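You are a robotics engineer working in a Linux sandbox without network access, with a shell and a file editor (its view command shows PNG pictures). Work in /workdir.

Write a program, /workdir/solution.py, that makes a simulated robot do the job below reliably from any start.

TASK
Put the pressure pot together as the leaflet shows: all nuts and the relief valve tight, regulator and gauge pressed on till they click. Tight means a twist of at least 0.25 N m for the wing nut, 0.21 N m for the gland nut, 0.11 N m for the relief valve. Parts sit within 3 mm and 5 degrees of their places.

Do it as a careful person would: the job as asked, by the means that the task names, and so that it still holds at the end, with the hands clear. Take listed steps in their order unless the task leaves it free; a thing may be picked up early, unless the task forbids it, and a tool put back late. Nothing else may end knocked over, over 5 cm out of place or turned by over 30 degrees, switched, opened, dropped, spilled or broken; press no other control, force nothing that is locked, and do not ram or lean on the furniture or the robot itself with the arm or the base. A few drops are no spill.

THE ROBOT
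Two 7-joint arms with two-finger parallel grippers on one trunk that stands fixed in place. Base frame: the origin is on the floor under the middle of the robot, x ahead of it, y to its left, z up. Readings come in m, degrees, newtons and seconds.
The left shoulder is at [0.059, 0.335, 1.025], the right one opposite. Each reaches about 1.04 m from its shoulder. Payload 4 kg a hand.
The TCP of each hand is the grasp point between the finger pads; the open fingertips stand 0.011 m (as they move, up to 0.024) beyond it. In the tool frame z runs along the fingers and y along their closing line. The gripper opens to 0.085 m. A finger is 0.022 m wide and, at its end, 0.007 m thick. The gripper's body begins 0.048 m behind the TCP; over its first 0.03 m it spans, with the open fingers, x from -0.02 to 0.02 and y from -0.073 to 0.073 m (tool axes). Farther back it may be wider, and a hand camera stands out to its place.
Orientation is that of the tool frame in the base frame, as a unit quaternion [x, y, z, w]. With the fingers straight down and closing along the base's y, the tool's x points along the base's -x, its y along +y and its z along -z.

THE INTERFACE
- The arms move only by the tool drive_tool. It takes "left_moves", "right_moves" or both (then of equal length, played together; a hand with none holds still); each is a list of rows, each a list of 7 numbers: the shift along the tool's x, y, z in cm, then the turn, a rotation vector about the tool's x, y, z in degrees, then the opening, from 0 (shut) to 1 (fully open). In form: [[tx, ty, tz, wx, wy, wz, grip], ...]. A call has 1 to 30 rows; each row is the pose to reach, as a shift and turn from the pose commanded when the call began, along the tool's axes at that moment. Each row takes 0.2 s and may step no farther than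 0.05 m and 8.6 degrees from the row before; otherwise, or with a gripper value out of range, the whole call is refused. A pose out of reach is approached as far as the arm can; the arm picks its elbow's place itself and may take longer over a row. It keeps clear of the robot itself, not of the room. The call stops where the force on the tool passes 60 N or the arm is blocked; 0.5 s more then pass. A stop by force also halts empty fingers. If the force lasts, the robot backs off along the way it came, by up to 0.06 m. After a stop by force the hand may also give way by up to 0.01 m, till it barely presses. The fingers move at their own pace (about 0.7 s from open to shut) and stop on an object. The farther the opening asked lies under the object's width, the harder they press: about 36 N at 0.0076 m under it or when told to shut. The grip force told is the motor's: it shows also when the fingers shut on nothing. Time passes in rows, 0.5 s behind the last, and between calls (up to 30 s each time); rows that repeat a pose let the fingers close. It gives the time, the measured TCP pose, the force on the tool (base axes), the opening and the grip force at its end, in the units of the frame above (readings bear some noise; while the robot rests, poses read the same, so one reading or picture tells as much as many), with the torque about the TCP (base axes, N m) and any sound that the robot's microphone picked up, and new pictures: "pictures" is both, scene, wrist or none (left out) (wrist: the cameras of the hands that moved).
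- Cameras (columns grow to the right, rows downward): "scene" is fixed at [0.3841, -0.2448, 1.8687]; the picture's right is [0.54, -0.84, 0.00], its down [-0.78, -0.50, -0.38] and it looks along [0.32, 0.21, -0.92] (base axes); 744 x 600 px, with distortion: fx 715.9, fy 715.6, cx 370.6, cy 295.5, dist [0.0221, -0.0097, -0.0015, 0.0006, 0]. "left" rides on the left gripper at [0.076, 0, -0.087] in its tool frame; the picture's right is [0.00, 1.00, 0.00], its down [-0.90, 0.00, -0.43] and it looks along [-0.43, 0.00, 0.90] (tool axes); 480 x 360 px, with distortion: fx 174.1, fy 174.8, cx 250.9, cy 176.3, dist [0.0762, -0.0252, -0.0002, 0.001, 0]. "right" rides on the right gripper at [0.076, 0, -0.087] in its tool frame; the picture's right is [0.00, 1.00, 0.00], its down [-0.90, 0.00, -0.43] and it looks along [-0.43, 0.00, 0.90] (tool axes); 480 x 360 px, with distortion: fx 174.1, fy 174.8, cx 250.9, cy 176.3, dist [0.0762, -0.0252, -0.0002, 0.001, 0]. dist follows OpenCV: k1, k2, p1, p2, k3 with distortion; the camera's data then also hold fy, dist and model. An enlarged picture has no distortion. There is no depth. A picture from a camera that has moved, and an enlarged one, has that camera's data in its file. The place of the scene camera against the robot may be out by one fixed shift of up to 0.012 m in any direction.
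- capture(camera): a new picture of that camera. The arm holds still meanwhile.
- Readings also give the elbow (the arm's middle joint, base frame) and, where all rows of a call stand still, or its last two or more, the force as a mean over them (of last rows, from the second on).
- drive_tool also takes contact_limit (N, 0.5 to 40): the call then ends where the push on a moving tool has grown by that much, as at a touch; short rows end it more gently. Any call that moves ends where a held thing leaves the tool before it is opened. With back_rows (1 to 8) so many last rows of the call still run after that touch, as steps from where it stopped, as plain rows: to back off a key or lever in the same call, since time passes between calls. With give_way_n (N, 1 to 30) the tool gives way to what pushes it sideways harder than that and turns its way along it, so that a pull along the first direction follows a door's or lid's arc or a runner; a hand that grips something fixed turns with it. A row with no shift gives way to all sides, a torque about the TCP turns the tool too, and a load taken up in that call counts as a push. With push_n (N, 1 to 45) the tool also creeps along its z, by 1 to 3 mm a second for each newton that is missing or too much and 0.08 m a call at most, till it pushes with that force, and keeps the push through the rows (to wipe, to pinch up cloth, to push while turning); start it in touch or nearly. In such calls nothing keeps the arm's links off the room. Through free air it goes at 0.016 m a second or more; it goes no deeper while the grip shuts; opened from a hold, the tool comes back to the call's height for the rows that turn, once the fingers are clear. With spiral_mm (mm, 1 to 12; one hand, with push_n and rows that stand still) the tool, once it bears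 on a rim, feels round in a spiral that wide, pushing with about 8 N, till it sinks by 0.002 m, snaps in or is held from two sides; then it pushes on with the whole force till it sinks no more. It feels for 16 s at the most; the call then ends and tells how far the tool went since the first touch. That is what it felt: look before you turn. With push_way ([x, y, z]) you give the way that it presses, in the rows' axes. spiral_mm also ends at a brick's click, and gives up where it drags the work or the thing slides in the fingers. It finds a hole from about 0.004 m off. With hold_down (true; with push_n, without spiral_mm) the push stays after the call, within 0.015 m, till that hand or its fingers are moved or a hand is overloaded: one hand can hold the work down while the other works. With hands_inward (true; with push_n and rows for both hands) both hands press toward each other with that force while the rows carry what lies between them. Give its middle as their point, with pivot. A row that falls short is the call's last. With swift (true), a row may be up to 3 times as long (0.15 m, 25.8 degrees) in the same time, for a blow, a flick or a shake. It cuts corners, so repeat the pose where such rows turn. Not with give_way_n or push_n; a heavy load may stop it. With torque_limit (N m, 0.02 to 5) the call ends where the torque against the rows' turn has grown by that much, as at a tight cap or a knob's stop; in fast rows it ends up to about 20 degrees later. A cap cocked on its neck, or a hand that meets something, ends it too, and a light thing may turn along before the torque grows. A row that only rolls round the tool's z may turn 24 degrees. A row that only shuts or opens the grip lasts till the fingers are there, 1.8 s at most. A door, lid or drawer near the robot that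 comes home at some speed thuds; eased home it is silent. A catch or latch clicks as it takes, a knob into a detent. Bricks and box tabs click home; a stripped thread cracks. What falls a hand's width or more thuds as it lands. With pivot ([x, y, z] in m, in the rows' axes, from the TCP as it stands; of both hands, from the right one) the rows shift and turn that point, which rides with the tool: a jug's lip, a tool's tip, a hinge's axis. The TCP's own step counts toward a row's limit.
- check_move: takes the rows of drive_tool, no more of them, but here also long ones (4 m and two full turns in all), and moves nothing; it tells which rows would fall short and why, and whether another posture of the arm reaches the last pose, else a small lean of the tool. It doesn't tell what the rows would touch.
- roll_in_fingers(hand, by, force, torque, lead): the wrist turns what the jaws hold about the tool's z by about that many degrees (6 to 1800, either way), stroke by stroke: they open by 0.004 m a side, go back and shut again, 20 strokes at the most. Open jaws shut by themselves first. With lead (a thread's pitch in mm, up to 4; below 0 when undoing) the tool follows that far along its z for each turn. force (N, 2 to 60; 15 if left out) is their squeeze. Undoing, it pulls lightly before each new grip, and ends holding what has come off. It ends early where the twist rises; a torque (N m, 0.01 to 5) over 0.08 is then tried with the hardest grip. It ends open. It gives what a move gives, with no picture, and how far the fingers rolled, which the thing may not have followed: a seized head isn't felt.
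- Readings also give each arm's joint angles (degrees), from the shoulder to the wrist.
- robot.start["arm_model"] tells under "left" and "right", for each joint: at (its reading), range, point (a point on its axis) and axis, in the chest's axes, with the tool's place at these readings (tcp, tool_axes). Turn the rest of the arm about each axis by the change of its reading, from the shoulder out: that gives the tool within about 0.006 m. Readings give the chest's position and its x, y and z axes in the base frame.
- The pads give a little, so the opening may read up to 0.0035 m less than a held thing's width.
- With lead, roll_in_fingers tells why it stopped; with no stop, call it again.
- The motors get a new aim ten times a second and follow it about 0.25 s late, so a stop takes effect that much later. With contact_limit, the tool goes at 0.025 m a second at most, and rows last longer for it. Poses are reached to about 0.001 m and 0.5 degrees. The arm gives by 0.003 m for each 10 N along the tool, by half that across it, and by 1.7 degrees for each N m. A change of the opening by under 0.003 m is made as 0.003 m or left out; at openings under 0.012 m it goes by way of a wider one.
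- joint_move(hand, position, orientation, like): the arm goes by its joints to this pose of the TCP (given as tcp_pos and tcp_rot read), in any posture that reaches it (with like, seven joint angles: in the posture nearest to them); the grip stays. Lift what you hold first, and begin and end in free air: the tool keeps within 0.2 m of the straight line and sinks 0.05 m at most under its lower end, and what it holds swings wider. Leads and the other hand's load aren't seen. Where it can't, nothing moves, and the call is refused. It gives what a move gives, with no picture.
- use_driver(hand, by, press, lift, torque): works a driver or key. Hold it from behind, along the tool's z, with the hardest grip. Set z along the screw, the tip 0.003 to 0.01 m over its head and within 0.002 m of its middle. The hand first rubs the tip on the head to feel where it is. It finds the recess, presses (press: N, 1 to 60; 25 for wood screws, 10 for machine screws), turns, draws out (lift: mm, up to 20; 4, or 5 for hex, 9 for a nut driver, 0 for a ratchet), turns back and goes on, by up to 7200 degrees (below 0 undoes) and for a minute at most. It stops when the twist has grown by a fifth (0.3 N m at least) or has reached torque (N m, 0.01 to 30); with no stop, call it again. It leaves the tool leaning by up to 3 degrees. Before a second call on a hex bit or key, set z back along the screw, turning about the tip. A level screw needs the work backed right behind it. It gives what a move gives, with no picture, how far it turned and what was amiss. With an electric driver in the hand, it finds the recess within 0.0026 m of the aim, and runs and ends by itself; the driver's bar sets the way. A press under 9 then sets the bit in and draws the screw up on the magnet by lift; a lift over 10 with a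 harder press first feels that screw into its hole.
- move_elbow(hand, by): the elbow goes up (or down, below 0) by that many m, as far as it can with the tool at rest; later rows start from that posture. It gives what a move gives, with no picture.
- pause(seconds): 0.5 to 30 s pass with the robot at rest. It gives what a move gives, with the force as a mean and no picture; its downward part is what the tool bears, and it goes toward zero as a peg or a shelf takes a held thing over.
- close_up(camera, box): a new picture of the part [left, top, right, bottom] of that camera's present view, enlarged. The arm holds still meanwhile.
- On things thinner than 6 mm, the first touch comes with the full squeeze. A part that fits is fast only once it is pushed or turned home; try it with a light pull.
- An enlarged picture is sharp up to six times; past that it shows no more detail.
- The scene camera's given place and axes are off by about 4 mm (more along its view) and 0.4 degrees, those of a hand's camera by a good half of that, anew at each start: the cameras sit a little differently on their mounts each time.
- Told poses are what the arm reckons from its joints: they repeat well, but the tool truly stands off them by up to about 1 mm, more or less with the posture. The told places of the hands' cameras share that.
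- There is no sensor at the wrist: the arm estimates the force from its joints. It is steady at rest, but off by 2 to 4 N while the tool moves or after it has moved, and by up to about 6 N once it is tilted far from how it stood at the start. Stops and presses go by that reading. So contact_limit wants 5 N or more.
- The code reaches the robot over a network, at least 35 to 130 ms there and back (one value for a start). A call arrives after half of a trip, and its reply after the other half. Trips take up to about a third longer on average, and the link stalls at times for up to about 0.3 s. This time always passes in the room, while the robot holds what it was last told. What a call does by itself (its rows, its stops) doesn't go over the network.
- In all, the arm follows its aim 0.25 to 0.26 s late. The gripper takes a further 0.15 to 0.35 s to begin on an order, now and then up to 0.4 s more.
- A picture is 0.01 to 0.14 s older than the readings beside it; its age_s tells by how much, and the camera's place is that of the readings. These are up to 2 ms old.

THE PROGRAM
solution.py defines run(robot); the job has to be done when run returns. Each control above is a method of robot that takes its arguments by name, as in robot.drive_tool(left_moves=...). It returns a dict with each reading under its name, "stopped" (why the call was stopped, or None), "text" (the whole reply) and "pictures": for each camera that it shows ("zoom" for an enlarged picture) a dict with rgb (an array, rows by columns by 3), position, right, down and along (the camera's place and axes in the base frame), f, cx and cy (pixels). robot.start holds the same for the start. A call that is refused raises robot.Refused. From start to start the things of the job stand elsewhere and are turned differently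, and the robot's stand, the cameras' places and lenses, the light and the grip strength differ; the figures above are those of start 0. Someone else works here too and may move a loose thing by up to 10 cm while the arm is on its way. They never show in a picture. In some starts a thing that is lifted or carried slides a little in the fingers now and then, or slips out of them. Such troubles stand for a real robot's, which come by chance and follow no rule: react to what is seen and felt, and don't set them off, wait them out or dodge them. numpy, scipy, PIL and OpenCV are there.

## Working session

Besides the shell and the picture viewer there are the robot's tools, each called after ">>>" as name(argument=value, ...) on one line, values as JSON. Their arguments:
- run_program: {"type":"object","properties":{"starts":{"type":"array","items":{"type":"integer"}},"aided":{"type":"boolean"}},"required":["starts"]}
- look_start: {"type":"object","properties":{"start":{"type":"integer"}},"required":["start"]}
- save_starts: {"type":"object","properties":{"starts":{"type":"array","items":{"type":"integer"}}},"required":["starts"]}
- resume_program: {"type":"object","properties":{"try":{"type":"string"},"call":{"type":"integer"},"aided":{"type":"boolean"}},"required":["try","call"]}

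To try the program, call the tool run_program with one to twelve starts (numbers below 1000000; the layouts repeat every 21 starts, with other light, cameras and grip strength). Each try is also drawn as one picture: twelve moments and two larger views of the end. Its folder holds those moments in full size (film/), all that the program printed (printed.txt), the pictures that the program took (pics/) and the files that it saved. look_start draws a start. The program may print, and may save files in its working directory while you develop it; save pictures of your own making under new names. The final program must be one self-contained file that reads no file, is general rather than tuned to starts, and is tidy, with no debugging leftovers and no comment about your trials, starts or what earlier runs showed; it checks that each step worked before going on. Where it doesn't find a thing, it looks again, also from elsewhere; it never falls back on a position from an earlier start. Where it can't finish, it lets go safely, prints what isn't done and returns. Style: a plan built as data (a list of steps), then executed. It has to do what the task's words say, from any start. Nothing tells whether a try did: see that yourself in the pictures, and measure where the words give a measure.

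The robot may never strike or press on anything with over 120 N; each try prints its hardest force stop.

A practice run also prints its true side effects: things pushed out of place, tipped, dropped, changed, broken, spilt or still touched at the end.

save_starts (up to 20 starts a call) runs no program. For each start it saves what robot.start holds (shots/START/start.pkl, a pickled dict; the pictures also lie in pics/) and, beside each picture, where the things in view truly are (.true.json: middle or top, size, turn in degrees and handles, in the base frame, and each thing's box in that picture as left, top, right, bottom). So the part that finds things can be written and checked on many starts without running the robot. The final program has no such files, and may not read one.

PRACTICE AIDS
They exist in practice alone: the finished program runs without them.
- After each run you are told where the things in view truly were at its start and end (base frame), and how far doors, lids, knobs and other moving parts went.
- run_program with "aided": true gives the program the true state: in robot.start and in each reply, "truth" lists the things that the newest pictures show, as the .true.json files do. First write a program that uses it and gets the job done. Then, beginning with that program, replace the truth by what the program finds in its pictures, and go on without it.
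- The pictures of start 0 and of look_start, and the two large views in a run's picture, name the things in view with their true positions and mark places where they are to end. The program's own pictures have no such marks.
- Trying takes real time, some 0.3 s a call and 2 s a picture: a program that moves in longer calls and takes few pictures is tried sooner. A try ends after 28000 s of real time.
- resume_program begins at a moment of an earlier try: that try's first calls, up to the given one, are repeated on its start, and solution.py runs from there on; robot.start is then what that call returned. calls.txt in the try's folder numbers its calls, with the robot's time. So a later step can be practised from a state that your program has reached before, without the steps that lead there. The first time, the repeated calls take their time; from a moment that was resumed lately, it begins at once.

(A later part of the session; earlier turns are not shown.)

>>> run_program(starts=[158,159,160,161,162,163,164,165,166,167], aided=true)

```text
start 158: the program ran to its end; ended at 2264 s after 1009 calls; force stops 0; side effects: pp gauge on the floor; picture: runs/043_start158/film.png
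truly, at the start (base frame, m): pressure pot middle [0.674, -0.008, 0.803], turned -81.0 degrees; pot liner middle [0.768, -0.219, 0.787], turned -93.0 degrees; lid gasket middle [0.77, -0.38, 0.754], turned -90.0 degrees; pot lid middle [0.771, 0.297, 0.757], turned -67.0 degrees; pick-up tube middle [0.567, 0.395, 0.824], turned -94.0 degrees; clamp washer middle [0.579, -0.218, 0.758], turned -85.0 degrees; clamp washer middle [0.584, -0.282, 0.758], turned -85.0 degrees; clamp washer middle [0.589, -0.347, 0.758], turned -85.0 degrees; wing nut middle [0.634, -0.213, 0.758], turned -85.0 degrees; wing nut middle [0.639, -0.278, 0.758], turned -85.0 degrees; wing nut middle [0.644, -0.343, 0.758], turned -85.0 degrees; gland nut middle [0.563, 0.332, 0.756], turned -94.0 degrees; relief valve middle [0.56, 0.28, 0.766], turned -94.0 degrees; air regulator middle [0.557, 0.232, 0.777], turned -94.0 degrees; air gauge middle [0.552, 0.165, 0.766], turned -94.0 degrees; fittings block middle [0.56, 0.275, 0.762], turned -94.0 degrees
truly, at the end (base frame, m): pressure pot middle [0.576, -0.017, 0.803], turned -85.0 degrees; pot liner middle [0.768, -0.219, 0.787], turned -93.0 degrees; lid gasket middle [0.77, -0.38, 0.754], turned -90.0 degrees; pot lid middle [0.771, 0.297, 0.757], turned -67.0 degrees; pick-up tube middle [0.567, 0.395, 0.824], turned -94.0 degrees; clamp washer middle [0.579, -0.218, 0.758], turned -85.0 degrees; clamp washer middle [0.615, -0.323, 0.75], turned -78.0 degrees; clamp washer middle [0.589, -0.347, 0.758], turned -85.0 degrees; wing nut middle [0.653, -0.212, 0.758], turned -85.0 degrees; wing nut middle [0.57, -0.48, 0.75], turned -15.0 degrees; wing nut middle [0.644, -0.343, 0.758], turned -85.0 degrees; gland nut middle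 [0.69, 0.16, 0.748], turned -130.0 degrees; relief valve middle [0.56, 0.28, 0.766], turned -94.0 degrees; air regulator middle [0.557, 0.231, 0.777], turned -94.0 degrees; air gauge middle [0.4, 0.086, 0.018], turned -112.0 degrees; fittings block middle [0.56, 0.275, 0.762], turned -94.0 degrees
trouble: the wing nut slipped out of the fingers
trouble: there is no room to take the wing nut
trouble: the fingers met something beside the wing nut
trouble: there is no room to take the wing nut
trouble: the fingers met something beside the wing nut
trouble: there is no room to take the wing nut
trouble: the fingers met something beside the wing nut
trouble: there is no room to take the wing nut
trouble: the fingers met something beside the wing nut
trouble: there is no room to take the wing nut
trouble: the fingers met something beside the wing nut
trouble: the gauge slipped out of the fingers
trouble: can't find the gauge
trouble: the washer slipped out of the fingers
trouble: the fingers met something beside the washer
trouble: the fingers met something beside the washer
trouble: the fingers met something beside the washer
trouble: the fingers met something beside the washer
trouble: the fingers met something beside the washer
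trouble: the fingers met something beside the washer
trouble: the fingers met something beside the washer
trouble: the fingers met something beside the washer
trouble: the fingers met something beside the washer
trouble: the fingers met something beside the washer
trouble: the fingers met something beside the washer
trouble: the gland nut slipped out of the fingers
trouble: the gland nut doesn't stand yet
trouble: the wing nut slipped out of the fingers

start 159: the program ran to its end; ended at 1281 s after 617 calls; force stops 0; side effects: none; picture: runs/043_start159/film.png
truly, at the start (base frame, m): pressure pot middle [0.744, -0.01, 0.803], turned -76.0 degrees; pot liner middle [0.716, -0.213, 0.787], turned -100.0 degrees; lid gasket middle [0.764, -0.394, 0.754], turned -80.0 degrees; pot lid middle [0.768, 0.259, 0.757], turned -86.0 degrees; pick-up tube middle [0.554, 0.366, 0.824], turned -92.0 degrees; clamp washer middle [0.528, -0.219, 0.758], turned -84.0 degrees; clamp washer middle [0.536, -0.284, 0.758], turned -84.0 degrees; clamp washer middle [0.543, -0.349, 0.758], turned -84.0 degrees; wing nut middle [0.583, -0.213, 0.758], turned -84.0 degrees; wing nut middle [0.59, -0.278, 0.758], turned -84.0 degrees; wing nut middle [0.598, -0.342, 0.758], turned -84.0 degrees; gland nut middle [0.552, 0.303, 0.756], turned -92.0 degrees; relief valve middle [0.551, 0.251, 0.766], turned -92.0 degrees; air regulator middle [0.549, 0.203, 0.777], turned -92.0 degrees; air gauge middle [0.547, 0.136, 0.766], turned -92.0 degrees; fittings block middle [0.55, 0.246, 0.762], turned -92.0 degrees
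truly, at the end (base frame, m): pressure pot middle [0.571, -0.021, 0.803], turned -79.0 degrees; pot liner middle [0.735, -0.21, 0.787], turned -100.0 degrees; lid gasket middle [0.764, -0.394, 0.754], turned -80.0 degrees; pot lid middle [0.768, 0.259, 0.757], turned -86.0 degrees; pick-up tube middle [0.554, 0.366, 0.824], turned -92.0 degrees; clamp washer middle [0.529, -0.222, 0.758], turned -84.0 degrees; clamp washer middle [0.57, -0.48, 0.742], turned -117.0 degrees; clamp washer middle [0.543, -0.352, 0.758], turned -84.0 degrees; wing nut middle [0.631, -0.5, 0.75], turned 161.0 degrees; wing nut middle [0.656, -0.231, 0.75], turned -83.0 degrees; wing nut middle [0.597, -0.346, 0.758], turned -84.0 degrees; gland nut middle [0.706, 0.119, 0.748], turned -68.0 degrees; relief valve middle [0.551, 0.251, 0.766], turned -92.0 degrees; air regulator middle [0.549, 0.203, 0.777], turned -92.0 degrees; air gauge middle [0.705, 0.421, 0.758], turned 90.0 degrees; fittings block middle [0.55, 0.246, 0.762], turned -92.0 degrees
trouble: the wing nut slipped out of the fingers
trouble: there is no room to take the wing nut
trouble: there is no room to take the wing nut
trouble: there is no room to take the wing nut
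trouble: there is no room to take the wing nut
trouble: there is no room to take the wing nut
trouble: there is no room to take the wing nut
trouble: there is no room to take the wing nut
trouble: there is no room to take the wing nut
trouble: there is no room to take the wing nut
trouble: there is no room to take the wing nut
trouble: there is no room to take the wing nut
trouble: the gauge slipped out of the fingers
trouble: the gauge doesn't stand yet
trouble: the washer slipped out of the fingers
trouble: the gland nut slipped out of the fingers
trouble: there is no room to take the gland nut
trouble: the wing nut slipped out of the fingers
trouble: the wing nut doesn't stand yet

start 160: the program ran to its end; ended at 1230 s after 649 calls; force stops 0; side effects: none; picture: runs/043_start160/film.png
truly, at the start (base frame, m): pressure pot middle [0.748, -0.004, 0.803], turned -84.0 degrees; pot liner middle [0.784, -0.206, 0.787], turned -117.0 degrees; lid gasket middle [0.722, -0.424, 0.754], turned -92.0 degrees; pot lid middle [0.762, 0.254, 0.757], turned -94.0 degrees; pick-up tube middle [0.575, 0.328, 0.824], turned -93.0 degrees; clamp washer middle [0.542, -0.183, 0.758], turned -92.0 degrees; clamp washer middle [0.539, -0.248, 0.758], turned -92.0 degrees; clamp washer middle [0.537, -0.313, 0.758], turned -92.0 degrees; wing nut middle [0.597, -0.186, 0.758], turned -92.0 degrees; wing nut middle [0.594, -0.251, 0.758], turned -92.0 degrees; wing nut middle [0.591, -0.316, 0.758], turned -92.0 degrees; gland nut middle [0.572, 0.265, 0.756], turned -93.0 degrees; relief valve middle [0.569, 0.213, 0.766], turned -93.0 degrees; air regulator middle [0.567, 0.165, 0.777], turned -93.0 degrees; air gauge middle [0.564, 0.098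, 0.766], turned -93.0 degrees; fittings block middle [0.569, 0.208, 0.762], turned -93.0 degrees
truly, at the end (base frame, m): pressure pot middle [0.577, -0.026, 0.803], turned -85.0 degrees; pot liner middle [0.784, -0.206, 0.787], turned -117.0 degrees; lid gasket middle [0.722, -0.424, 0.754], turned -92.0 degrees; pot lid middle [0.762, 0.254, 0.757], turned -94.0 degrees; pick-up tube middle [0.575, 0.328, 0.824], turned -93.0 degrees; clamp washer middle [0.542, -0.183, 0.758], turned -92.0 degrees; clamp washer middle [0.539, -0.248, 0.758], turned -92.0 degrees; clamp washer middle [0.556, -0.44, 0.742], turned -103.0 degrees; wing nut middle [0.556, -0.501, 0.75], turned 169.0 degrees; wing nut middle [0.556, -0.399, 0.75], turned -11.0 degrees; wing nut middle [0.592, -0.316, 0.758], turned -92.0 degrees; gland nut middle [0.6, 0.48, 0.748], turned 152.0 degrees; relief valve middle [0.569, 0.213, 0.766], turned -93.0 degrees; air regulator middle [0.567, 0.165, 0.777], turned -93.0 degrees; air gauge middle [0.705, 0.42, 0.758], turned 167.0 degrees; fittings block middle [0.569, 0.208, 0.762], turned -93.0 degrees
trouble: the wing nut slipped out of the fingers
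trouble: the wing nut doesn't stand yet
trouble: the wing nut slid in the fingers
trouble: the gauge slipped out of the fingers
trouble: the gauge doesn't stand yet
trouble: the hand was stopped on its way
trouble: the gauge slipped out of the fingers
trouble: the gauge isn't where it was
trouble: the gauge doesn't stand yet
trouble: the washer slipped out of the fingers
trouble: the gland nut slipped out of the fingers
trouble: the gland nut doesn't stand yet
trouble: the wing nut isn't where it was
trouble: the wing nut slipped out of the fingers
trouble: the wing nut doesn't stand yet

start 161: the program ran to its end; ended at 1345 s after 756 calls; force stops 0; side effects: pp nut1 is still touched; picture: runs/043_start161/film.png
truly, at the start (base frame, m): pressure pot middle [0.761, 0.02, 0.803], turned -77.0 degrees; pot liner middle [0.796, -0.203, 0.787], turned -115.0 degrees; lid gasket middle [0.761, -0.416, 0.754], turned -108.0 degrees; pot lid middle [0.766, 0.27, 0.757], turned -73.0 degrees; pick-up tube middle [0.587, 0.42, 0.824], turned -93.0 degrees; clamp washer middle [0.554, -0.191, 0.758], turned -94.0 degrees; clamp washer middle [0.549, -0.256, 0.758], turned -94.0 degrees; clamp washer middle [0.544, -0.321, 0.758], turned -94.0 degrees; wing nut middle [0.609, -0.196, 0.758], turned -94.0 degrees; wing nut middle [0.604, -0.26, 0.758], turned -94.0 degrees; wing nut middle [0.599, -0.325, 0.758], turned -94.0 degrees; gland nut middle [0.583, 0.357, 0.756], turned -93.0 degrees; relief valve middle [0.58, 0.305, 0.766], turned -93.0 degrees; air regulator middle [0.578, 0.256, 0.777], turned -93.0 degrees; air gauge middle [0.574, 0.19, 0.766], turned -93.0 degrees; nut board middle [0.577, -0.258, 0.748], turned -94.0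 degrees
truly, at the end (base frame, m): pressure pot middle [0.57, -0.022, 0.803], turned -78.0 degrees; pot liner middle [0.796, -0.203, 0.787], turned -115.0 degrees; lid gasket middle [0.761, -0.416, 0.754], turned -108.0 degrees; pot lid middle [0.766, 0.27, 0.757], turned -73.0 degrees; pick-up tube middle [0.587, 0.42, 0.824], turned -93.0 degrees; clamp washer middle [0.554, -0.191, 0.758], turned -94.0 degrees; clamp washer middle [0.549, -0.256, 0.758], turned -94.0 degrees; clamp washer middle [0.631, -0.501, 0.742], turned -105.0 degrees; wing nut middle [0.57, -0.461, 0.75], turned -13.0 degrees; wing nut middle [0.535, -0.402, 0.866], turned -61.0 degrees; wing nut middle [0.598, -0.325, 0.758], turned -100.0 degrees; gland nut middle [0.72, 0.48, 0.748], turned 102.0 degrees; relief valve middle [0.58, 0.305, 0.766], turned -93.0 degrees; air regulator middle [0.578, 0.256, 0.777], turned -93.0 degrees; air gauge middle [0.691, 0.139, 0.758], turned 169.0 degrees; nut board middle [0.577, -0.258, 0.748], turned -94.0 degrees
trouble: the wing nut slipped out of the fingers
trouble: the fingers didn't close on the wing nut
trouble: the wing nut doesn't stand yet
trouble: a move was refused: row 1 steps farther than a row can; nothing moved
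trouble: the gauge slipped out of the fingers
trouble: the washer slipped out of the fingers
trouble: the gland nut slipped out of the fingers
trouble: the gland nut doesn't stand yet
trouble: a move was refused: row 1 steps farther than a row can; nothing moved
trouble: a move was refused: row 1 steps farther than a row can; nothing moved
trouble: the wing nut slipped out of the fingers
trouble: a move was refused: row 1 steps farther than a row can; nothing moved
trouble: the fingers didn't close on the wing nut
trouble: the wing nut slipped out of the fingers
trouble: there is no room to take the wing nut
trouble: the fingers didn't close on the wing nut
trouble: the wing nut doesn't stand yet
trouble: a move was refused: row 1 steps farther than a row can; nothing moved
trouble: a move was refused: row 1 steps farther than a row can; nothing moved
trouble: a move was refused: row 1 steps farther than a row can; nothing moved
trouble: a move was refused: row 1 steps farther than a row can; nothing moved
trouble: a move was refused: row 1 steps farther than a row can; nothing moved

start 162: the program ran to its end; ended at 877 s after 568 calls; force stops 0; side effects: none; picture: runs/043_start162/film.png
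truly, at the start (base frame, m): pressure pot middle [0.68, -0.006, 0.803], turned -96.0 degrees; pot liner middle [0.746, -0.206, 0.787], turned -100.0 degrees; lid gasket middle [0.757, -0.421, 0.754], turned -120.0 degrees; pot lid middle [0.753, 0.296, 0.757], turned -83.0 degrees; pick-up tube middle [0.583, 0.384, 0.824], turned -96.0 degrees; clamp washer middle [0.54, -0.199, 0.758], turned -85.0 degrees; clamp washer middle [0.545, -0.264, 0.758], turned -85.0 degrees; clamp washer middle [0.55, -0.329, 0.758], turned -85.0 degrees; wing nut middle [0.595, -0.195, 0.758], turned -85.0 degrees; wing nut middle [0.6, -0.259, 0.758], turned -85.0 degrees; wing nut middle [0.605, -0.324, 0.758], turned -85.0 degrees; gland nut middle [0.576, 0.321, 0.756], turned -96.0 degrees; relief valve middle [0.571, 0.27, 0.766], turned -96.0 degrees; air regulator middle [0.565, 0.221, 0.777], turned -96.0 degrees; air gauge middle [0.558, 0.155, 0.766], turned -96.0 degrees; nut board middle [0.573, -0.262, 0.748], turned -85.0 degrees
truly, at the end (base frame, m): pressure pot middle [0.576, 0.0, 0.803], turned -96.0 degrees; pot liner middle [0.746, -0.206, 0.787], turned -100.0 degrees; lid gasket middle [0.757, -0.421, 0.754], turned -120.0 degrees; pot lid middle [0.753, 0.296, 0.757], turned -83.0 degrees; pick-up tube middle [0.583, 0.384, 0.824], turned -96.0 degrees; clamp washer middle [0.54, -0.199, 0.758], turned -85.0 degrees; clamp washer middle [0.615, -0.5, 0.742], turned -119.0 degrees; clamp washer middle [0.55, -0.329, 0.758], turned -85.0 degrees; wing nut middle [0.57, -0.46, 0.75], turned 160.0 degrees; wing nut middle [0.6, -0.261, 0.758], turned -85.0 degrees; wing nut middle [0.605, -0.324, 0.758], turned -85.0 degrees; gland nut middle [0.691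, 0.159, 0.748], turned 31.0 degrees; relief valve middle [0.571, 0.27, 0.766], turned -96.0 degrees; air regulator middle [0.565, 0.221, 0.777], turned -96.0 degrees; air gauge middle [0.706, 0.48, 0.758], turned -159.0 degrees; fittings block middle [0.57, 0.265, 0.762], turned -96.0 degrees
trouble: the wing nut slipped out of the fingers
trouble: the wing nut doesn't stand yet
trouble: the wing nut doesn't stand yet
trouble: the gauge slipped out of the fingers
trouble: the washer slipped out of the fingers
trouble: the gland nut slipped out of the fingers
trouble: the gland nut doesn't stand yet
trouble: a move was refused: row 1 steps farther than a row can; nothing moved
trouble: a move was refused: row 1 steps farther than a row can; nothing moved
trouble: a move was refused: row 1 steps farther than a row can; nothing moved
trouble: a move was refused: row 1 steps farther than a row can; nothing moved
trouble: a move was refused: row 1 steps farther than a row can; nothing moved
trouble: a move was refused: row 1 steps farther than a row can; nothing moved
trouble: a move was refused: row 1 steps farther than a row can; nothing moved
trouble: a move was refused: row 1 steps farther than a row can; nothing moved
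trouble: a move was refused: row 1 steps farther than a row can; nothing moved
trouble: a move was refused: row 1 steps farther than a row can; nothing moved
trouble: a move was refused: row 1 steps farther than a row can; nothing moved
trouble: a move was refused: row 1 steps farther than a row can; nothing moved

start 163: the program ran to its end; ended at 1507 s after 749 calls; force stops 0; side effects: pp gauge on the floor; picture: runs/043_start163/film.png
truly, at the start (base frame, m): pressure pot middle [0.714, -0.023, 0.803], turned -95.0 degrees; pot liner middle [0.743, -0.218, 0.787], turned -87.0 degrees; lid gasket middle [0.758, -0.423, 0.754], turned -73.0 degrees; pot lid middle [0.799, 0.267, 0.757], turned -91.0 degrees; pick-up tube middle [0.57, 0.37, 0.824], turned -81.0 degrees; clamp washer middle [0.559, -0.184, 0.758], turned -96.0 degrees; clamp washer middle [0.552, -0.249, 0.758], turned -96.0 degrees; clamp washer middle [0.545, -0.314, 0.758], turned -96.0 degrees; wing nut middle [0.614, -0.19, 0.758], turned -96.0 degrees; wing nut middle [0.606, -0.255, 0.758], turned -96.0 degrees; wing nut middle [0.599, -0.32, 0.758], turned -96.0 degrees; gland nut middle [0.581, 0.308, 0.756], turned -81.0 degrees; relief valve middle [0.589, 0.257, 0.766], turned -81.0 degrees; air regulator middle [0.597, 0.209, 0.777], turned -81.0 degrees; air gauge middle [0.607, 0.143, 0.766], turned -81.0 degrees; nut board middle [0.58, -0.252, 0.748], turned -96.0 degrees
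truly, at the end (base frame, m): pressure pot middle [0.57, -0.001, 0.803], turned -95.0 degrees; pot liner middle [0.743, -0.218, 0.787], turned -87.0 degrees; lid gasket middle [0.758, -0.423, 0.754], turned -73.0 degrees; pot lid middle [0.799, 0.267, 0.757], turned -91.0 degrees; pick-up tube middle [0.57, 0.37, 0.824], turned -81.0 degrees; clamp washer middle [0.56, -0.184, 0.758], turned -95.0 degrees; clamp washer middle [0.554, -0.249, 0.758], turned -95.0 degrees; clamp washer middle [0.601, -0.42, 0.742], turned -25.0 degrees; wing nut middle [0.57, -0.46, 0.75], turned -9.0 degrees; wing nut middle [0.615, -0.5, 0.75], turned -21.0 degrees; wing nut middle [0.604, -0.318, 0.758], turned -95.0 degrees; gland nut middle [0.72, 0.421, 0.748], turned -23.0 degrees; relief valve middle [0.589, 0.257, 0.766], turned -81.0 degrees; air regulator middle [0.597, 0.209, 0.777], turned -81.0 degrees; air gauge middle [0.953, 1.296, 0.018], turned 48.0 degrees; fittings block middle [0.589, 0.252, 0.762], turned -81.0 degrees
trouble: the wing nut slipped out of the fingers
trouble: the wing nut doesn't stand yet
trouble: the wing nut doesn't stand yet
trouble: a move was refused: row 1 steps farther than a row can; nothing moved
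trouble: the gauge slipped out of the fingers
trouble: can't find the gauge
trouble: can't find the gauge
trouble: the washer slipped out of the fingers
trouble: a move was refused: row 1 steps farther than a row can; nothing moved
trouble: the gland nut slipped out of the fingers
trouble: the gland nut doesn't stand yet
trouble: the gland nut doesn't stand yet
trouble: a move was refused: row 1 steps farther than a row can; nothing moved
trouble: a move was refused: row 1 steps farther than a row can; nothing moved
trouble: the wing nut slipped out of the fingers
trouble: there is no room to take the wing nut

start 164: the program ran to its end; ended at 1083 s after 644 calls; force stops 0; side effects: none; picture: runs/043_start164/film.png
truly, at the start (base frame, m): pressure pot middle [0.764, 0.017, 0.803], turned -93.0 degrees; pot liner middle [0.869, -0.199, 0.787], turned -75.0 degrees; lid gasket middle [0.748, -0.393, 0.754], turned -87.0 degrees; pot lid middle [0.764, 0.289, 0.757], turned -104.0 degrees; pick-up tube middle [0.584, 0.376, 0.824], turned -90.0 degrees; clamp washer middle [0.543, -0.2, 0.758], turned -83.0 degrees; clamp washer middle [0.551, -0.264, 0.758], turned -83.0 degrees; clamp washer middle [0.56, -0.329, 0.758], turned -83.0 degrees; wing nut middle [0.598, -0.193, 0.758], turned -83.0 degrees; wing nut middle [0.606, -0.257, 0.758], turned -83.0 degrees; wing nut middle [0.614, -0.322, 0.758], turned -83.0 degrees; gland nut middle [0.583, 0.313, 0.756], turned -90.0 degrees; relief valve middle [0.583, 0.261, 0.766], turned -90.0 degrees; air regulator middle [0.583, 0.213, 0.777], turned -90.0 degrees; air gauge middle [0.583, 0.146, 0.766], turned -90.0 degrees; nut board middle [0.579, -0.261, 0.748], turned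 -83.0 degrees
truly, at the end (base frame, m): pressure pot middle [0.57, -0.003, 0.803], turned -94.0 degrees; pot liner middle [0.869, -0.199, 0.787], turned -75.0 degrees; lid gasket middle [0.748, -0.393, 0.754], turned -87.0 degrees; pot lid middle [0.764, 0.289, 0.757], turned -104.0 degrees; pick-up tube middle [0.584, 0.376, 0.824], turned -90.0 degrees; clamp washer middle [0.543, -0.2, 0.758], turned -83.0 degrees; clamp washer middle [0.705, -0.141, 0.742], turned -4.0 degrees; clamp washer middle [0.56, -0.329, 0.758], turned -83.0 degrees; wing nut middle [0.571, -0.46, 0.75], turned -10.0 degrees; wing nut middle [0.606, -0.257, 0.758], turned -83.0 degrees; wing nut middle [0.614, -0.322, 0.758], turned -83.0 degrees; gland nut middle [0.706, 0.14, 0.748], turned -86.0 degrees; relief valve middle [0.583, 0.261, 0.766], turned -90.0 degrees; air regulator middle [0.583, 0.213, 0.777], turned -90.0 degrees; air gauge middle [0.726, 0.459, 0.758], turned -177.0 degrees; fittings block middle [0.583, 0.256, 0.762], turned -90.0 degrees
trouble: the wing nut slipped out of the fingers
trouble: the wing nut doesn't stand yet
trouble: the wing nut doesn't stand yet
trouble: a move was refused: row 1 steps farther than a row can; nothing moved
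trouble: the gauge slipped out of the fingers
trouble: the gauge doesn't stand yet
trouble: the washer slipped out of the fingers
trouble: the gland nut slipped out of the fingers
trouble: the gland nut doesn't stand yet
trouble: a move was refused: row 1 steps farther than a row can; nothing moved
trouble: a move was refused: row 1 steps farther than a row can; nothing moved
trouble: a move was refused: row 1 steps farther than a row can; nothing moved
trouble: a move was refused: row 1 steps farther than a row can; nothing moved
trouble: a move was refused: row 1 steps farther than a row can; nothing moved
trouble: a move was refused: row 1 steps farther than a row can; nothing moved
trouble: a move was refused: row 1 steps farther than a row can; nothing moved
trouble: a move was refused: row 1 steps farther than a row can; nothing moved
trouble: a move was refused: row 1 steps farther than a row can; nothing moved
trouble: a move was refused: row 1 steps farther than a row can; nothing moved
trouble: a move was refused: row 1 steps farther than a row can; nothing moved
trouble: a move was refused: row 1 steps farther than a row can; nothing moved

start 165: the program ran to its end; ended at 781 s after 456 calls; force stops 0; side effects: none; picture: runs/043_start165/film.png
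truly, at the start (base frame, m): pressure pot middle [0.68, -0.018, 0.803], turned -82.0 degrees; pot liner middle [0.755, -0.213, 0.787], turned -85.0 degrees; lid gasket middle [0.827, -0.379, 0.754], turned -85.0 degrees; pot lid middle [0.826, 0.257, 0.757], turned -85.0 degrees; pick-up tube middle [0.595, 0.432, 0.824], turned -75.0 degrees; clamp washer middle [0.558, -0.212, 0.758], turned -84.0 degrees; clamp washer middle [0.564, -0.277, 0.758], turned -84.0 degrees; clamp washer middle [0.571, -0.342, 0.758], turned -84.0 degrees; wing nut middle [0.612, -0.207, 0.758], turned -84.0 degrees; wing nut middle [0.619, -0.271, 0.758], turned -84.0 degrees; wing nut middle [0.626, -0.336, 0.758], turned -84.0 degrees; gland nut middle [0.611, 0.371, 0.756], turned -75.0 degrees; relief valve middle [0.625, 0.321, 0.766], turned -75.0 degrees; air regulator middle [0.637, 0.274, 0.777], turned -75.0 degrees; air gauge middle [0.655, 0.21, 0.766], turned -75.0 degrees; nut board middle [0.592, -0.274, 0.748], turned -84.0 degrees
truly, at the end (base frame, m): pressure pot middle [0.575, -0.023, 0.803], turned -84.0 degrees; pot liner middle [0.755, -0.213, 0.787], turned -85.0 degrees; lid gasket middle [0.827, -0.379, 0.754], turned -85.0 degrees; pot lid middle [0.826, 0.257, 0.757], turned -85.0 degrees; pick-up tube middle [0.595, 0.432, 0.824], turned -75.0 degrees; clamp washer middle [0.557, -0.212, 0.758], turned -84.0 degrees; clamp washer middle [0.675, -0.5, 0.742], turned -103.0 degrees; clamp washer middle [0.57, -0.342, 0.758], turned -84.0 degrees; wing nut middle [0.661, -0.44, 0.75], turned 166.0 degrees; wing nut middle [0.571, -0.48, 0.75], turned -11.0 degrees; wing nut middle [0.624, -0.336, 0.758], turned -84.0 degrees; gland nut middle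 [0.556, 0.18, 0.748], turned 33.0 degrees; relief valve middle [0.625, 0.321, 0.766], turned -75.0 degrees; air regulator middle [0.637, 0.274, 0.777], turned -75.0 degrees; air gauge middle [0.735, 0.381, 0.758], turned 26.0 degrees; fittings block middle [0.626, 0.316, 0.762], turned -75.0 degrees
trouble: the wing nut slipped out of the fingers
trouble: there is no room to take the wing nut
trouble: the gauge slipped out of the fingers
trouble: the washer slipped out of the fingers
trouble: the gland nut slipped out of the fingers
trouble: the gland nut doesn't stand yet
trouble: the wing nut slipped out of the fingers

start 166: the program ran to its end; ended at 1292 s after 673 calls; force stops 0; side effects: none; picture: runs/043_start166/film.png
truly, at the start (base frame, m): pressure pot middle [0.763, -0.016, 0.803], turned -101.0 degrees; pot liner middle [0.765, -0.219, 0.787], turned -87.0 degrees; lid gasket middle [0.806, -0.386, 0.754], turned -86.0 degrees; pot lid middle [0.757, 0.216, 0.757], turned -93.0 degrees; pick-up tube middle [0.604, 0.43, 0.824], turned -95.0 degrees; clamp washer middle [0.587, -0.193, 0.758], turned -88.0 degrees; clamp washer middle [0.59, -0.258, 0.758], turned -88.0 degrees; clamp washer middle [0.592, -0.323, 0.758], turned -88.0 degrees; wing nut middle [0.642, -0.191, 0.758], turned -88.0 degrees; wing nut middle [0.645, -0.256, 0.758], turned -88.0 degrees; wing nut middle [0.647, -0.321, 0.758], turned -88.0 degrees; gland nut middle [0.599, 0.367, 0.756], turned -95.0 degrees; relief valve middle [0.595, 0.315, 0.766], turned -95.0 degrees; air regulator middle [0.591, 0.267, 0.777], turned -95.0 degrees; air gauge middle [0.586, 0.201, 0.766], turned -95.0 degrees; nut board middle [0.618, -0.257,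 0.748], turned -88.0 degrees
truly, at the end (base frame, m): pressure pot middle [0.576, 0.018, 0.803], turned -100.0 degrees; pot liner middle [0.765, -0.219, 0.787], turned -87.0 degrees; lid gasket middle [0.806, -0.386, 0.754], turned -86.0 degrees; pot lid middle [0.757, 0.216, 0.757], turned -93.0 degrees; pick-up tube middle [0.604, 0.43, 0.824], turned -95.0 degrees; clamp washer middle [0.587, -0.193, 0.758], turned -88.0 degrees; clamp washer middle [0.554, -0.44, 0.742], turned 28.0 degrees; clamp washer middle [0.592, -0.323, 0.758], turned -88.0 degrees; wing nut middle [0.735, 0.38, 0.75], turned -180.0 degrees; wing nut middle [0.554, -0.501, 0.75], turned -12.0 degrees; wing nut middle [0.647, -0.321, 0.758], turned -88.0 degrees; gland nut middle [0.63, -0.48, 0.748], turned -31.0 degrees; relief valve middle [0.595, 0.315, 0.766], turned -95.0 degrees; air regulator middle [0.591, 0.267, 0.777], turned -95.0 degrees; air gauge middle [0.72, 0.48, 0.758], turned -141.0 degrees; fittings block middle [0.595, 0.31, 0.762], turned -95.0 degrees
trouble: there is no room to take the wing nut
trouble: the wing nut slipped out of the fingers
trouble: the wing nut doesn't stand yet
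trouble: the gauge slipped out of the fingers
trouble: the gauge doesn't stand yet
trouble: the washer slipped out of the fingers
trouble: the fingers didn't close on the washer
trouble: the gland nut slipped out of the fingers
trouble: the gland nut doesn't stand yet
trouble: there is no room to take the wing nut
trouble: the wing nut slipped out of the fingers

start 167: the program ran to its end; ended at 840 s after 439 calls; force stops 0; side effects: none; picture: runs/043_start167/film.png
truly, at the start (base frame, m): pressure pot middle [0.695, -0.003, 0.803], turned -82.0 degrees; pot liner middle [0.818, -0.215, 0.787], turned -93.0 degrees; lid gasket middle [0.817, -0.414, 0.754], turned -78.0 degrees; pot lid middle [0.762, 0.263, 0.757], turned -79.0 degrees; pick-up tube middle [0.585, 0.429, 0.824], turned -88.0 degrees; clamp washer middle [0.551, -0.207, 0.758], turned -88.0 degrees; clamp washer middle [0.554, -0.272, 0.758], turned -88.0 degrees; clamp washer middle [0.556, -0.337, 0.758], turned -88.0 degrees; wing nut middle [0.606, -0.205, 0.758], turned -88.0 degrees; wing nut middle [0.609, -0.27, 0.758], turned -88.0 degrees; wing nut middle [0.611, -0.335, 0.758], turned -88.0 degrees; gland nut middle [0.587, 0.366, 0.756], turned -88.0 degrees; relief valve middle [0.589, 0.314, 0.766], turned -88.0 degrees; air regulator middle [0.59, 0.265, 0.777], turned -88.0 degrees; air gauge middle [0.592, 0.199, 0.766], turned -88.0 degrees; nut board middle [0.582, -0.271, 0.748], turned -88.0 degrees
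truly, at the end (base frame, m): pressure pot middle [0.575, -0.017, 0.803], turned -82.0 degrees; pot liner middle [0.818, -0.215, 0.787], turned -93.0 degrees; lid gasket middle [0.817, -0.414, 0.754], turned -78.0 degrees; pot lid middle [0.762, 0.263, 0.757], turned -79.0 degrees; pick-up tube middle [0.585, 0.429, 0.824], turned -88.0 degrees; clamp washer middle [0.55, -0.207, 0.758], turned -88.0 degrees; clamp washer middle [0.66, -0.5, 0.742], turned -110.0 degrees; clamp washer middle [0.555, -0.337, 0.758], turned -88.0 degrees; wing nut middle [0.646, -0.44, 0.75], turned 169.0 degrees; wing nut middle [0.57, -0.479, 0.75], turned 165.0 degrees; wing nut middle [0.61, -0.335, 0.758], turned -88.0 degrees; gland nut middle [0.589, 0.368, 0.756], turned -90.0 degrees; relief valve middle [0.589, 0.314, 0.766], turned -88.0 degrees; air regulator middle [0.59, 0.265, 0.777], turned -88.0 degrees; air gauge middle [0.72, 0.482, 0.758], turned 80.0 degrees; fittings block middle [0.589, 0.309, 0.762], turned -88.0 degrees
trouble: the wing nut slipped out of the fingers
trouble: the gauge slipped out of the fingers
trouble: the gauge doesn't stand yet
trouble: the washer slipped out of the fingers
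trouble: the wing nut isn't where it was
trouble: the wing nut slipped out of the fingers
trouble: the fingers didn't close on the wing nut
trouble: the wing nut doesn't stand yet
```

```bash
cd /workdir; ls; ls runs | tail -20; wc -l src/*; cat src/10_head.py src/40_hand.py
```

```text
__pycache__
dev
pics
runs
shots
solution.py
src
start0
038_start152
038_start153
038_start154
038_start155
038_start156
038_start157
039_start146
041_start146
041_start24
042_start146
043_start158
043_start159
043_start160
043_start161
043_start162
043_start163
043_start164
043_start165
043_start166
043_start167
    95 src/10_head.py
   170 src/20_shapes.py
   277 src/30_vision.py
   262 src/40_hand.py
    72 src/50_plan.py
   364 src/60_bench.py
   323 src/70_crew.py
   470 src/75_job.py
    13 src/80_run.py
  2046 total
"""Puts the pressure pot together as its leaflet shows."""
import re
from contextlib import suppress
from dataclasses import dataclass, field
from functools import lru_cache
from itertools import product

import cv2
import numpy as np
from scipy.ndimage import gaussian_filter1d, map_coordinates
from scipy.spatial.transform import Rotation

MM = 0.001
UP = np.array([0.0, 0.0, 1.0])
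BALL = np.vstack([np.eye(3), -np.eye(3)])
CORNERS = np.array([(x, y, 0) for x in (1, -1) for y in (1, -1)])
BENCH = 0.74


# ---------------------------------------------------------------- poses

def unit(v):
    v = np.asarray(v, float)
    return v / np.maximum(np.linalg.norm(v, axis=-1, keepdims=True), 1e-12)


def turn(axis, degrees):
    return Rotation.from_rotvec(np.asarray(axis, float) * degrees, degrees=True).as_matrix()


def heading(v):
    return float(np.degrees(np.arctan2(v[1], v[0])))


def toward(degrees):
    return np.array([np.cos(np.radians(degrees)), np.sin(np.radians(degrees)), 0.0])


def wrap(degrees, period=360.0):
    return (degrees + period / 2) % period - period / 2


def flat(v):
    """The length of a vector as seen from above."""
    return float(np.hypot(v[0], v[1]))


def degrees_between(a, b):
    return float(np.degrees(np.arccos(np.clip(np.dot(a, b), -1, 1))))


class Pose:
    """A frame: its origin p and its axes R (columns)."""

    def __init__(self, p=(0, 0, 0), R=None):
        self.p = np.array(p, float)
        self.R = np.eye(3) if R is None else np.array(R, float)

    @staticmethod
    def upright(p, yaw=0.0):
        return Pose(p, turn(UP, yaw))

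    def __matmul__(self, other):
        return Pose(self(other.p), self.R @ other.R)

    def __call__(self, points):
        return np.asarray(points, float) @ self.R.T + self.p

    def inverse(self):
        return Pose(-self.R.T @ self.p, self.R.T)

    def shifted(self, by):
        return Pose(self.p + by, self.R)

    def at_height(self, z):
        return Pose([*self.p[:2], z], self.R)

    def turned(self, R):
        return Pose(self.p, R @ self.R)

    def swung(self, R, about):
        return Pose(R @ (self.p - about) + about, R @ self.R)

    def spun(self, degrees):
        """Turned about its own z."""
        return Pose(self.p, self.R @ turn(UP, degrees))

    @property
    def yaw(self):
        return heading(self.R[:, 0])

    @property
    def tilt(self):
        return degrees_between(self.R[:, 2], UP)


# ---------------------------------------------------------------- the hands

SHOULDERS = {"left": np.array([0.059, 0.335, 1.025]), "right": np.array([0.059, -0.335, 1.025])}
WRIST, ARM = 0.3095, 0.733            # from the TCP back to the wrist; from the shoulder to the wrist at most
BEND = 120                            # degrees: how far the wrist bends
EASY_POSTURE = [-40, 20, -20, 95, 5, 70, 20]      # joint angles with the shoulder far from its stops
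FULL = 0.085
POINTING_DOWN = np.diag([-1.0, 1.0, -1.0])
FINGERTIPS = np.array([0.011, 0.0075, 0.0])      # a corner of the shut fingers' tips
AROUND = np.array([toward(a) for a in range(0, 360, 30)])
CAMERA = Pose((0.076, 0, -0.087), [[0, -0.902, -0.431], [1, 0, 0], [0, -0.431, 0.902]])


def tool_axes(yaw, lean=0.0):
    """Fingers down, the camera trailing the heading `yaw`; with `lean` they point ahead along it."""
    return turn(UP, yaw) @ turn((0, 1, 0), -lean) @ POINTING_DOWN


def tip_length(gap):
    """How far the fingertips stand beyond the TCP."""
    return np.sqrt(0.0568 ** 2 - (gap / 2 - 0.00535) ** 2) - 0.032


def hand_boxes(gap):
    """The hand as boxes (low corner, high corner) in the tool's frame."""
    g, t = gap / 2 / MM, tip_length(gap) / MM
    wide = 66 + g / 4.5
    side = [(-11, g, t - 38, 11, g + 7.5, t), (-11, g, t - 40, 11, g + 14, t - 6),
            (-15, g, t - 56, 15, g + 31, t - 40), (-19, 0, t - 72, 19, (g + 31 + wide) / 2, t - 56),
            (-20, 0, -95, 20, wide, t - 72)]
    boxes = side + [(x0, -y1, z0, x1, -y0, z1) for x0, y0, z0, x1, y1, z1 in side]
    boxes += [(-38, -38, -260, 38, 38, -99), (-55, -17, -122, -30, 17, -82), (64, -15, -117, 99, 15, -82),
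              (35, -47, -175, 80, 47, -130)]
    return np.array(boxes).reshape(-1, 2, 3) * MM


@lru_cache
def hand_points(gap):
    """Points all over the hand, in the tool's frame."""
    points = []
    for low, high in hand_boxes(gap):
        pitch = 0.007 if high[2] > -0.09 else 0.016
        grid = np.stack(np.meshgrid(*[np.linspace(a, b, 2 + int((b - a) / pitch)) for a, b in zip(low, high)]), -1)
        grid = grid.reshape(-1, 3)
        points.append(grid[np.any(np.isclose(grid, low) | np.isclose(grid, high), 1)])
    return np.vstack(points)


def behind_boxes(boxes, points, eye):
    ray = eye - points
    ray = np.where(np.abs(ray) < 1e-9, 1e-9, ray)
    a, b = (boxes[:, None, 0] - points) / ray, (boxes[:, None, 1] - points) / ray
    return np.any(np.maximum(np.minimum(a, b).max(2), 0) < np.minimum(np.maximum(a, b).min(2), 1), 0)


def reach_left(side, tool):
    """How much farther the arm could stretch at this pose; less where the wrist is bent hard or near the other arm."""
    wrist, shoulder = tool((0, 0, -WRIST)), SHOULDERS[side]
    left = ARM - np.linalg.norm(wrist - shoulder)
    bend = degrees_between(unit(wrist - shoulder), tool.R[:, 2]) - 60 * np.sqrt(max(left, 0))
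    return min(left, 5 * (BEND - bend) * MM, np.sign(shoulder[1]) * wrist[1] + 0.26)


def swing_and_twist(R):
    """Splits tool axes into a lean (rotation vector) and the heading before it."""
    axis = np.cross(-UP, R[:, 2])
    swing = unit(axis) * np.arctan2(np.linalg.norm(axis), -R[2, 2])
    return swing, heading(-(Rotation.from_rotvec(-swing).as_matrix() @ R)[:, 0])


def bearing(side, point):
    return heading(point - SHOULDERS[side])


def spin(side, tool):
    """The wrist's roll, 0 to 360. Its last joint ends near 0, where the camera faces the shoulder."""
    return (swing_and_twist(tool.R)[1] - bearing(side, tool((0, 0, -WRIST)))) % 360


def spin_left(side, tool):
    """How far the wrist could roll on, the shorter way, in degrees."""
    return 152 - abs(spin(side, tool) - 180)


def outline(shape, pose, margin=0.0):
    """Points round a part, for a picture to take in."""
    return pose(np.vstack([AROUND * (r + margin) + [x, y, z] for x, y, r, z0, z1 in shape.solids for z in (z0, z1)]))


class Trouble(Exception):
    """A step didn't go as it should."""


@dataclass
class Load:
    part: "Part"
    pose: Pose           # in the tool's frame
    gap: float           # of the fingers as they took it
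    quality: float = 0   # of its last sighting in the fingers


class Hand:
    def __init__(self, robot, side):
        self.robot, self.side = robot, side
        self.reply = robot.start
        self.opening = FULL
        self.aim, self.landings = self.pose, 3      # where the present command brings the tool
        self.at_rest, self.landed = True, False
        self.lens = robot.start["pictures"][side]
        self.camera = self.pose.inverse() @ place_of_camera(self.lens)
        self.mount = np.zeros(6)
        self.load = None

    def read(self, name):
        return np.array(self.reply[f"{self.side}_{name}"])

    @property
    def pose(self):
        return Pose(self.read("tcp_pos"), Rotation.from_quat(self.read("tcp_rot")).as_matrix())

    @property
    def gap(self):
        return float(self.read("finger_gap"))

    @property
    def heard_click(self):
        return bool(re.search(r"heard:.*(snap|click)", self.reply["text"]))

    @property
    def lost_load(self):
        return self.load is not None and self.gap < self.opening + 0.8 * MM

    @property
    def wound(self):
        """Whether the empty arm has its shoulder turned the other way round, close to its stop."""
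        return self.load is None and abs(self.read("joint angles")[0]) > 100

    def unwind(self, goal):
        """Goes by the joints to a pose in free air, and into an easy posture."""
        try:
            self.reply = self.robot.joint_move(hand=self.side, position=goal.p.tolist(), like=EASY_POSTURE,
                                               orientation=Rotation.from_matrix(goal.R).as_quat().tolist())
        except self.robot.Refused as refusal:
            raise Trouble(f"a move was refused: {refusal}") from refusal
        self.at_rest, self.landed = False, False
        self.rest()
        self.aim, self.landings = self.pose, 1

    def drive(self, poses, held=False, **options):
        """One call through these poses of the tool; True if nothing stopped it. A tool that is `held`
        by the work stands off its command, so its readings then say nothing about that."""
        rows = [[*(100 * step.p), *Rotation.from_matrix(step.R).as_rotvec(degrees=True), self.opening / FULL]
                for step in (self.aim.inverse() @ pose for pose in poses)]
        try:
            self.reply = self.robot.drive_tool(**{f"{self.side}_moves": np.array(rows).tolist()}, **options)
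        except self.robot.Refused as refusal:
            raise Trouble(f"a move was refused: {refusal}") from refusal
        going = not self.reply["stopped"]
        self.at_rest, self.landed = False, going and not held
        self.aim, self.landings = (poses[-1], self.landings) if going else (self.pose, 0)
        if self.landed and self.astray:
            self.rest()
        return going

    @property
    def astray(self):
        off = self.aim.inverse() @ self.pose
        return np.linalg.norm(off.p) > 1.6 * MM or Rotation.from_matrix(off.R).magnitude() > 0.012

    def rest(self):
        """Lets the arm come to rest, and learns from where it lands what its command amounts to."""
        if not self.at_rest:
            self.reply, self.at_rest = self.robot.pause(seconds=0.5), True
            if self.landed:
                self.landings = 1 if self.astray else min(self.landings + 1, 4)
                off = self.aim.inverse() @ self.pose
                self.aim @= Pose(off.p / self.landings,
                                 Rotation.from_rotvec(Rotation.from_matrix(off.R).as_rotvec() / self.landings).as_matrix())

    def path(self, goal, pace):
        """Poses on the straight way to `goal`, rolling the way round that the wrist allows."""
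        start = self.aim
        (swing0, yaw0), (swing1, yaw1) = swing_and_twist(start.R), swing_and_twist(goal.R)
        spin0 = 180 + self.read("joint angles")[6] * (1 if self.side == "right" else -1)
        spin0 += wrap(spin(self.side, start) - spin0)
        roll = wrap(yaw1 - yaw0)
        if abs(roll) > 12:
            roll += 360 * round((spin(self.side, goal) - spin0 - roll) / 360)
        angle = abs(roll) + np.degrees(np.linalg.norm(swing1 - swing0))
        rows = max(np.linalg.norm(goal.p - start.p) / pace, angle / 8)
        t = np.linspace(0, 1, int(np.ceil(max(rows, 1))) + 1)[1:]
        if rows > 2:
            t = np.r_[t[0] / 3, t[:-1], 1 - t[0] / 3, 1]
        return [Pose(start.p + s * (goal.p - start.p),
                     Rotation.from_rotvec(swing0 + s * (swing1 - swing0)).as_matrix() @ tool_axes(yaw0 + s * roll))
                for s in t]

    def move(self, goal, pace=0.035, **options):
        """Goes straight to `goal`, `pace` m a row; True if nothing stopped it."""
        for _ in range(6):
            poses = self.path(goal, pace)
            going = self.drive(poses[:21], **options)
            if len(poses) <= 21 or not going:
                return going
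        return False

    def go(self, goal, pace=0.035):
        """A move through free air."""
        if not self.move(goal, pace):
            self.check_hold()
            raise Trouble("the hand was stopped on its way")

    def check_hold(self):
        if self.lost_load:
            raise Trouble(f"the {self.load.part.kind} slipped out of the fingers")

    def shift(self, by, **options):
        return self.move(self.aim.shifted(by), **options)

    def set_fingers(self, opening):
        self.opening = min(opening, FULL)
        self.drive([self.aim], held=True)

    def touch(self, goal, force=7):
        """Feels its way to `goal`, and eases off where something holds it up."""
        if self.drive(self.path(goal, 0.035), held=True, contact_limit=force) and self.pose.p[2] > goal.p[2] + 1.5 * MM:
            self.drive([goal.at_height(self.pose.p[2] - 0.5 * MM)], held=True)

    def twist(self, axis, degrees, pitch=0.0, **options):
        """Turns clockwise about an upright axis, sinking along a thread of that pitch. Gives how far it came."""
        start = self.aim
        poses = [start.swung(turn(UP, -angle), axis).shifted(-UP * pitch * angle / 360)
                 for angle in np.linspace(0, degrees, int(np.ceil(abs(degrees) / 8)) + 1)[1:]]
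        return degrees if self.drive(poses, held=True, **options) else (start.yaw - self.aim.yaw + 20) % 360 - 20

    def cover(self, with_load):
        """A test for what the fingers and their load now hide."""
        back, load = self.pose.inverse(), self.load if with_load else None
        boxes = hand_boxes(self.gap)[:10] + np.array([-1, 1])[:, None] * 1.2 * MM

        def hidden(points, eye):
            points, eye = back(points), back(eye)
            covered = behind_boxes(boxes, points, eye)
            if load:
                inside = load.pose.inverse()
                covered |= behind(load.part.shape.solids, inside(points), inside(eye), 1.5 * MM)
            return covered
        return hidden

    def look(self, points, others, past_load=True):
        """An enlarged picture that takes in these points. `others` tests for what other things hide."""
        self.rest()
        camera, fingers = self.pose @ self.camera, self.cover(past_load)
        q = camera.inverse()(points)
        size = np.array(self.lens["rgb"].shape[1::-1])
        uv = np.clip(q[:, :2] / np.maximum(q[:, 2:], 0.01) * self.lens["f"] + [self.lens["cx"], self.lens["cy"]], 0, size)
        half = size / 2 * np.clip(np.max((np.ptp(uv, axis=0) + 12) / size), 1 / 6, 0.98)
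        middle = np.clip((uv.min(0) + uv.max(0)) / 2, half, size - half)
        box = [int(round(c)) for c in (*(middle - half), *(middle + half))]
        picture = self.robot.close_up(camera=self.side, box=box)["pictures"]["zoom"]
        return View(picture, camera, self.mount, lambda at, eye: fingers(at, eye) | others(at, eye))
```

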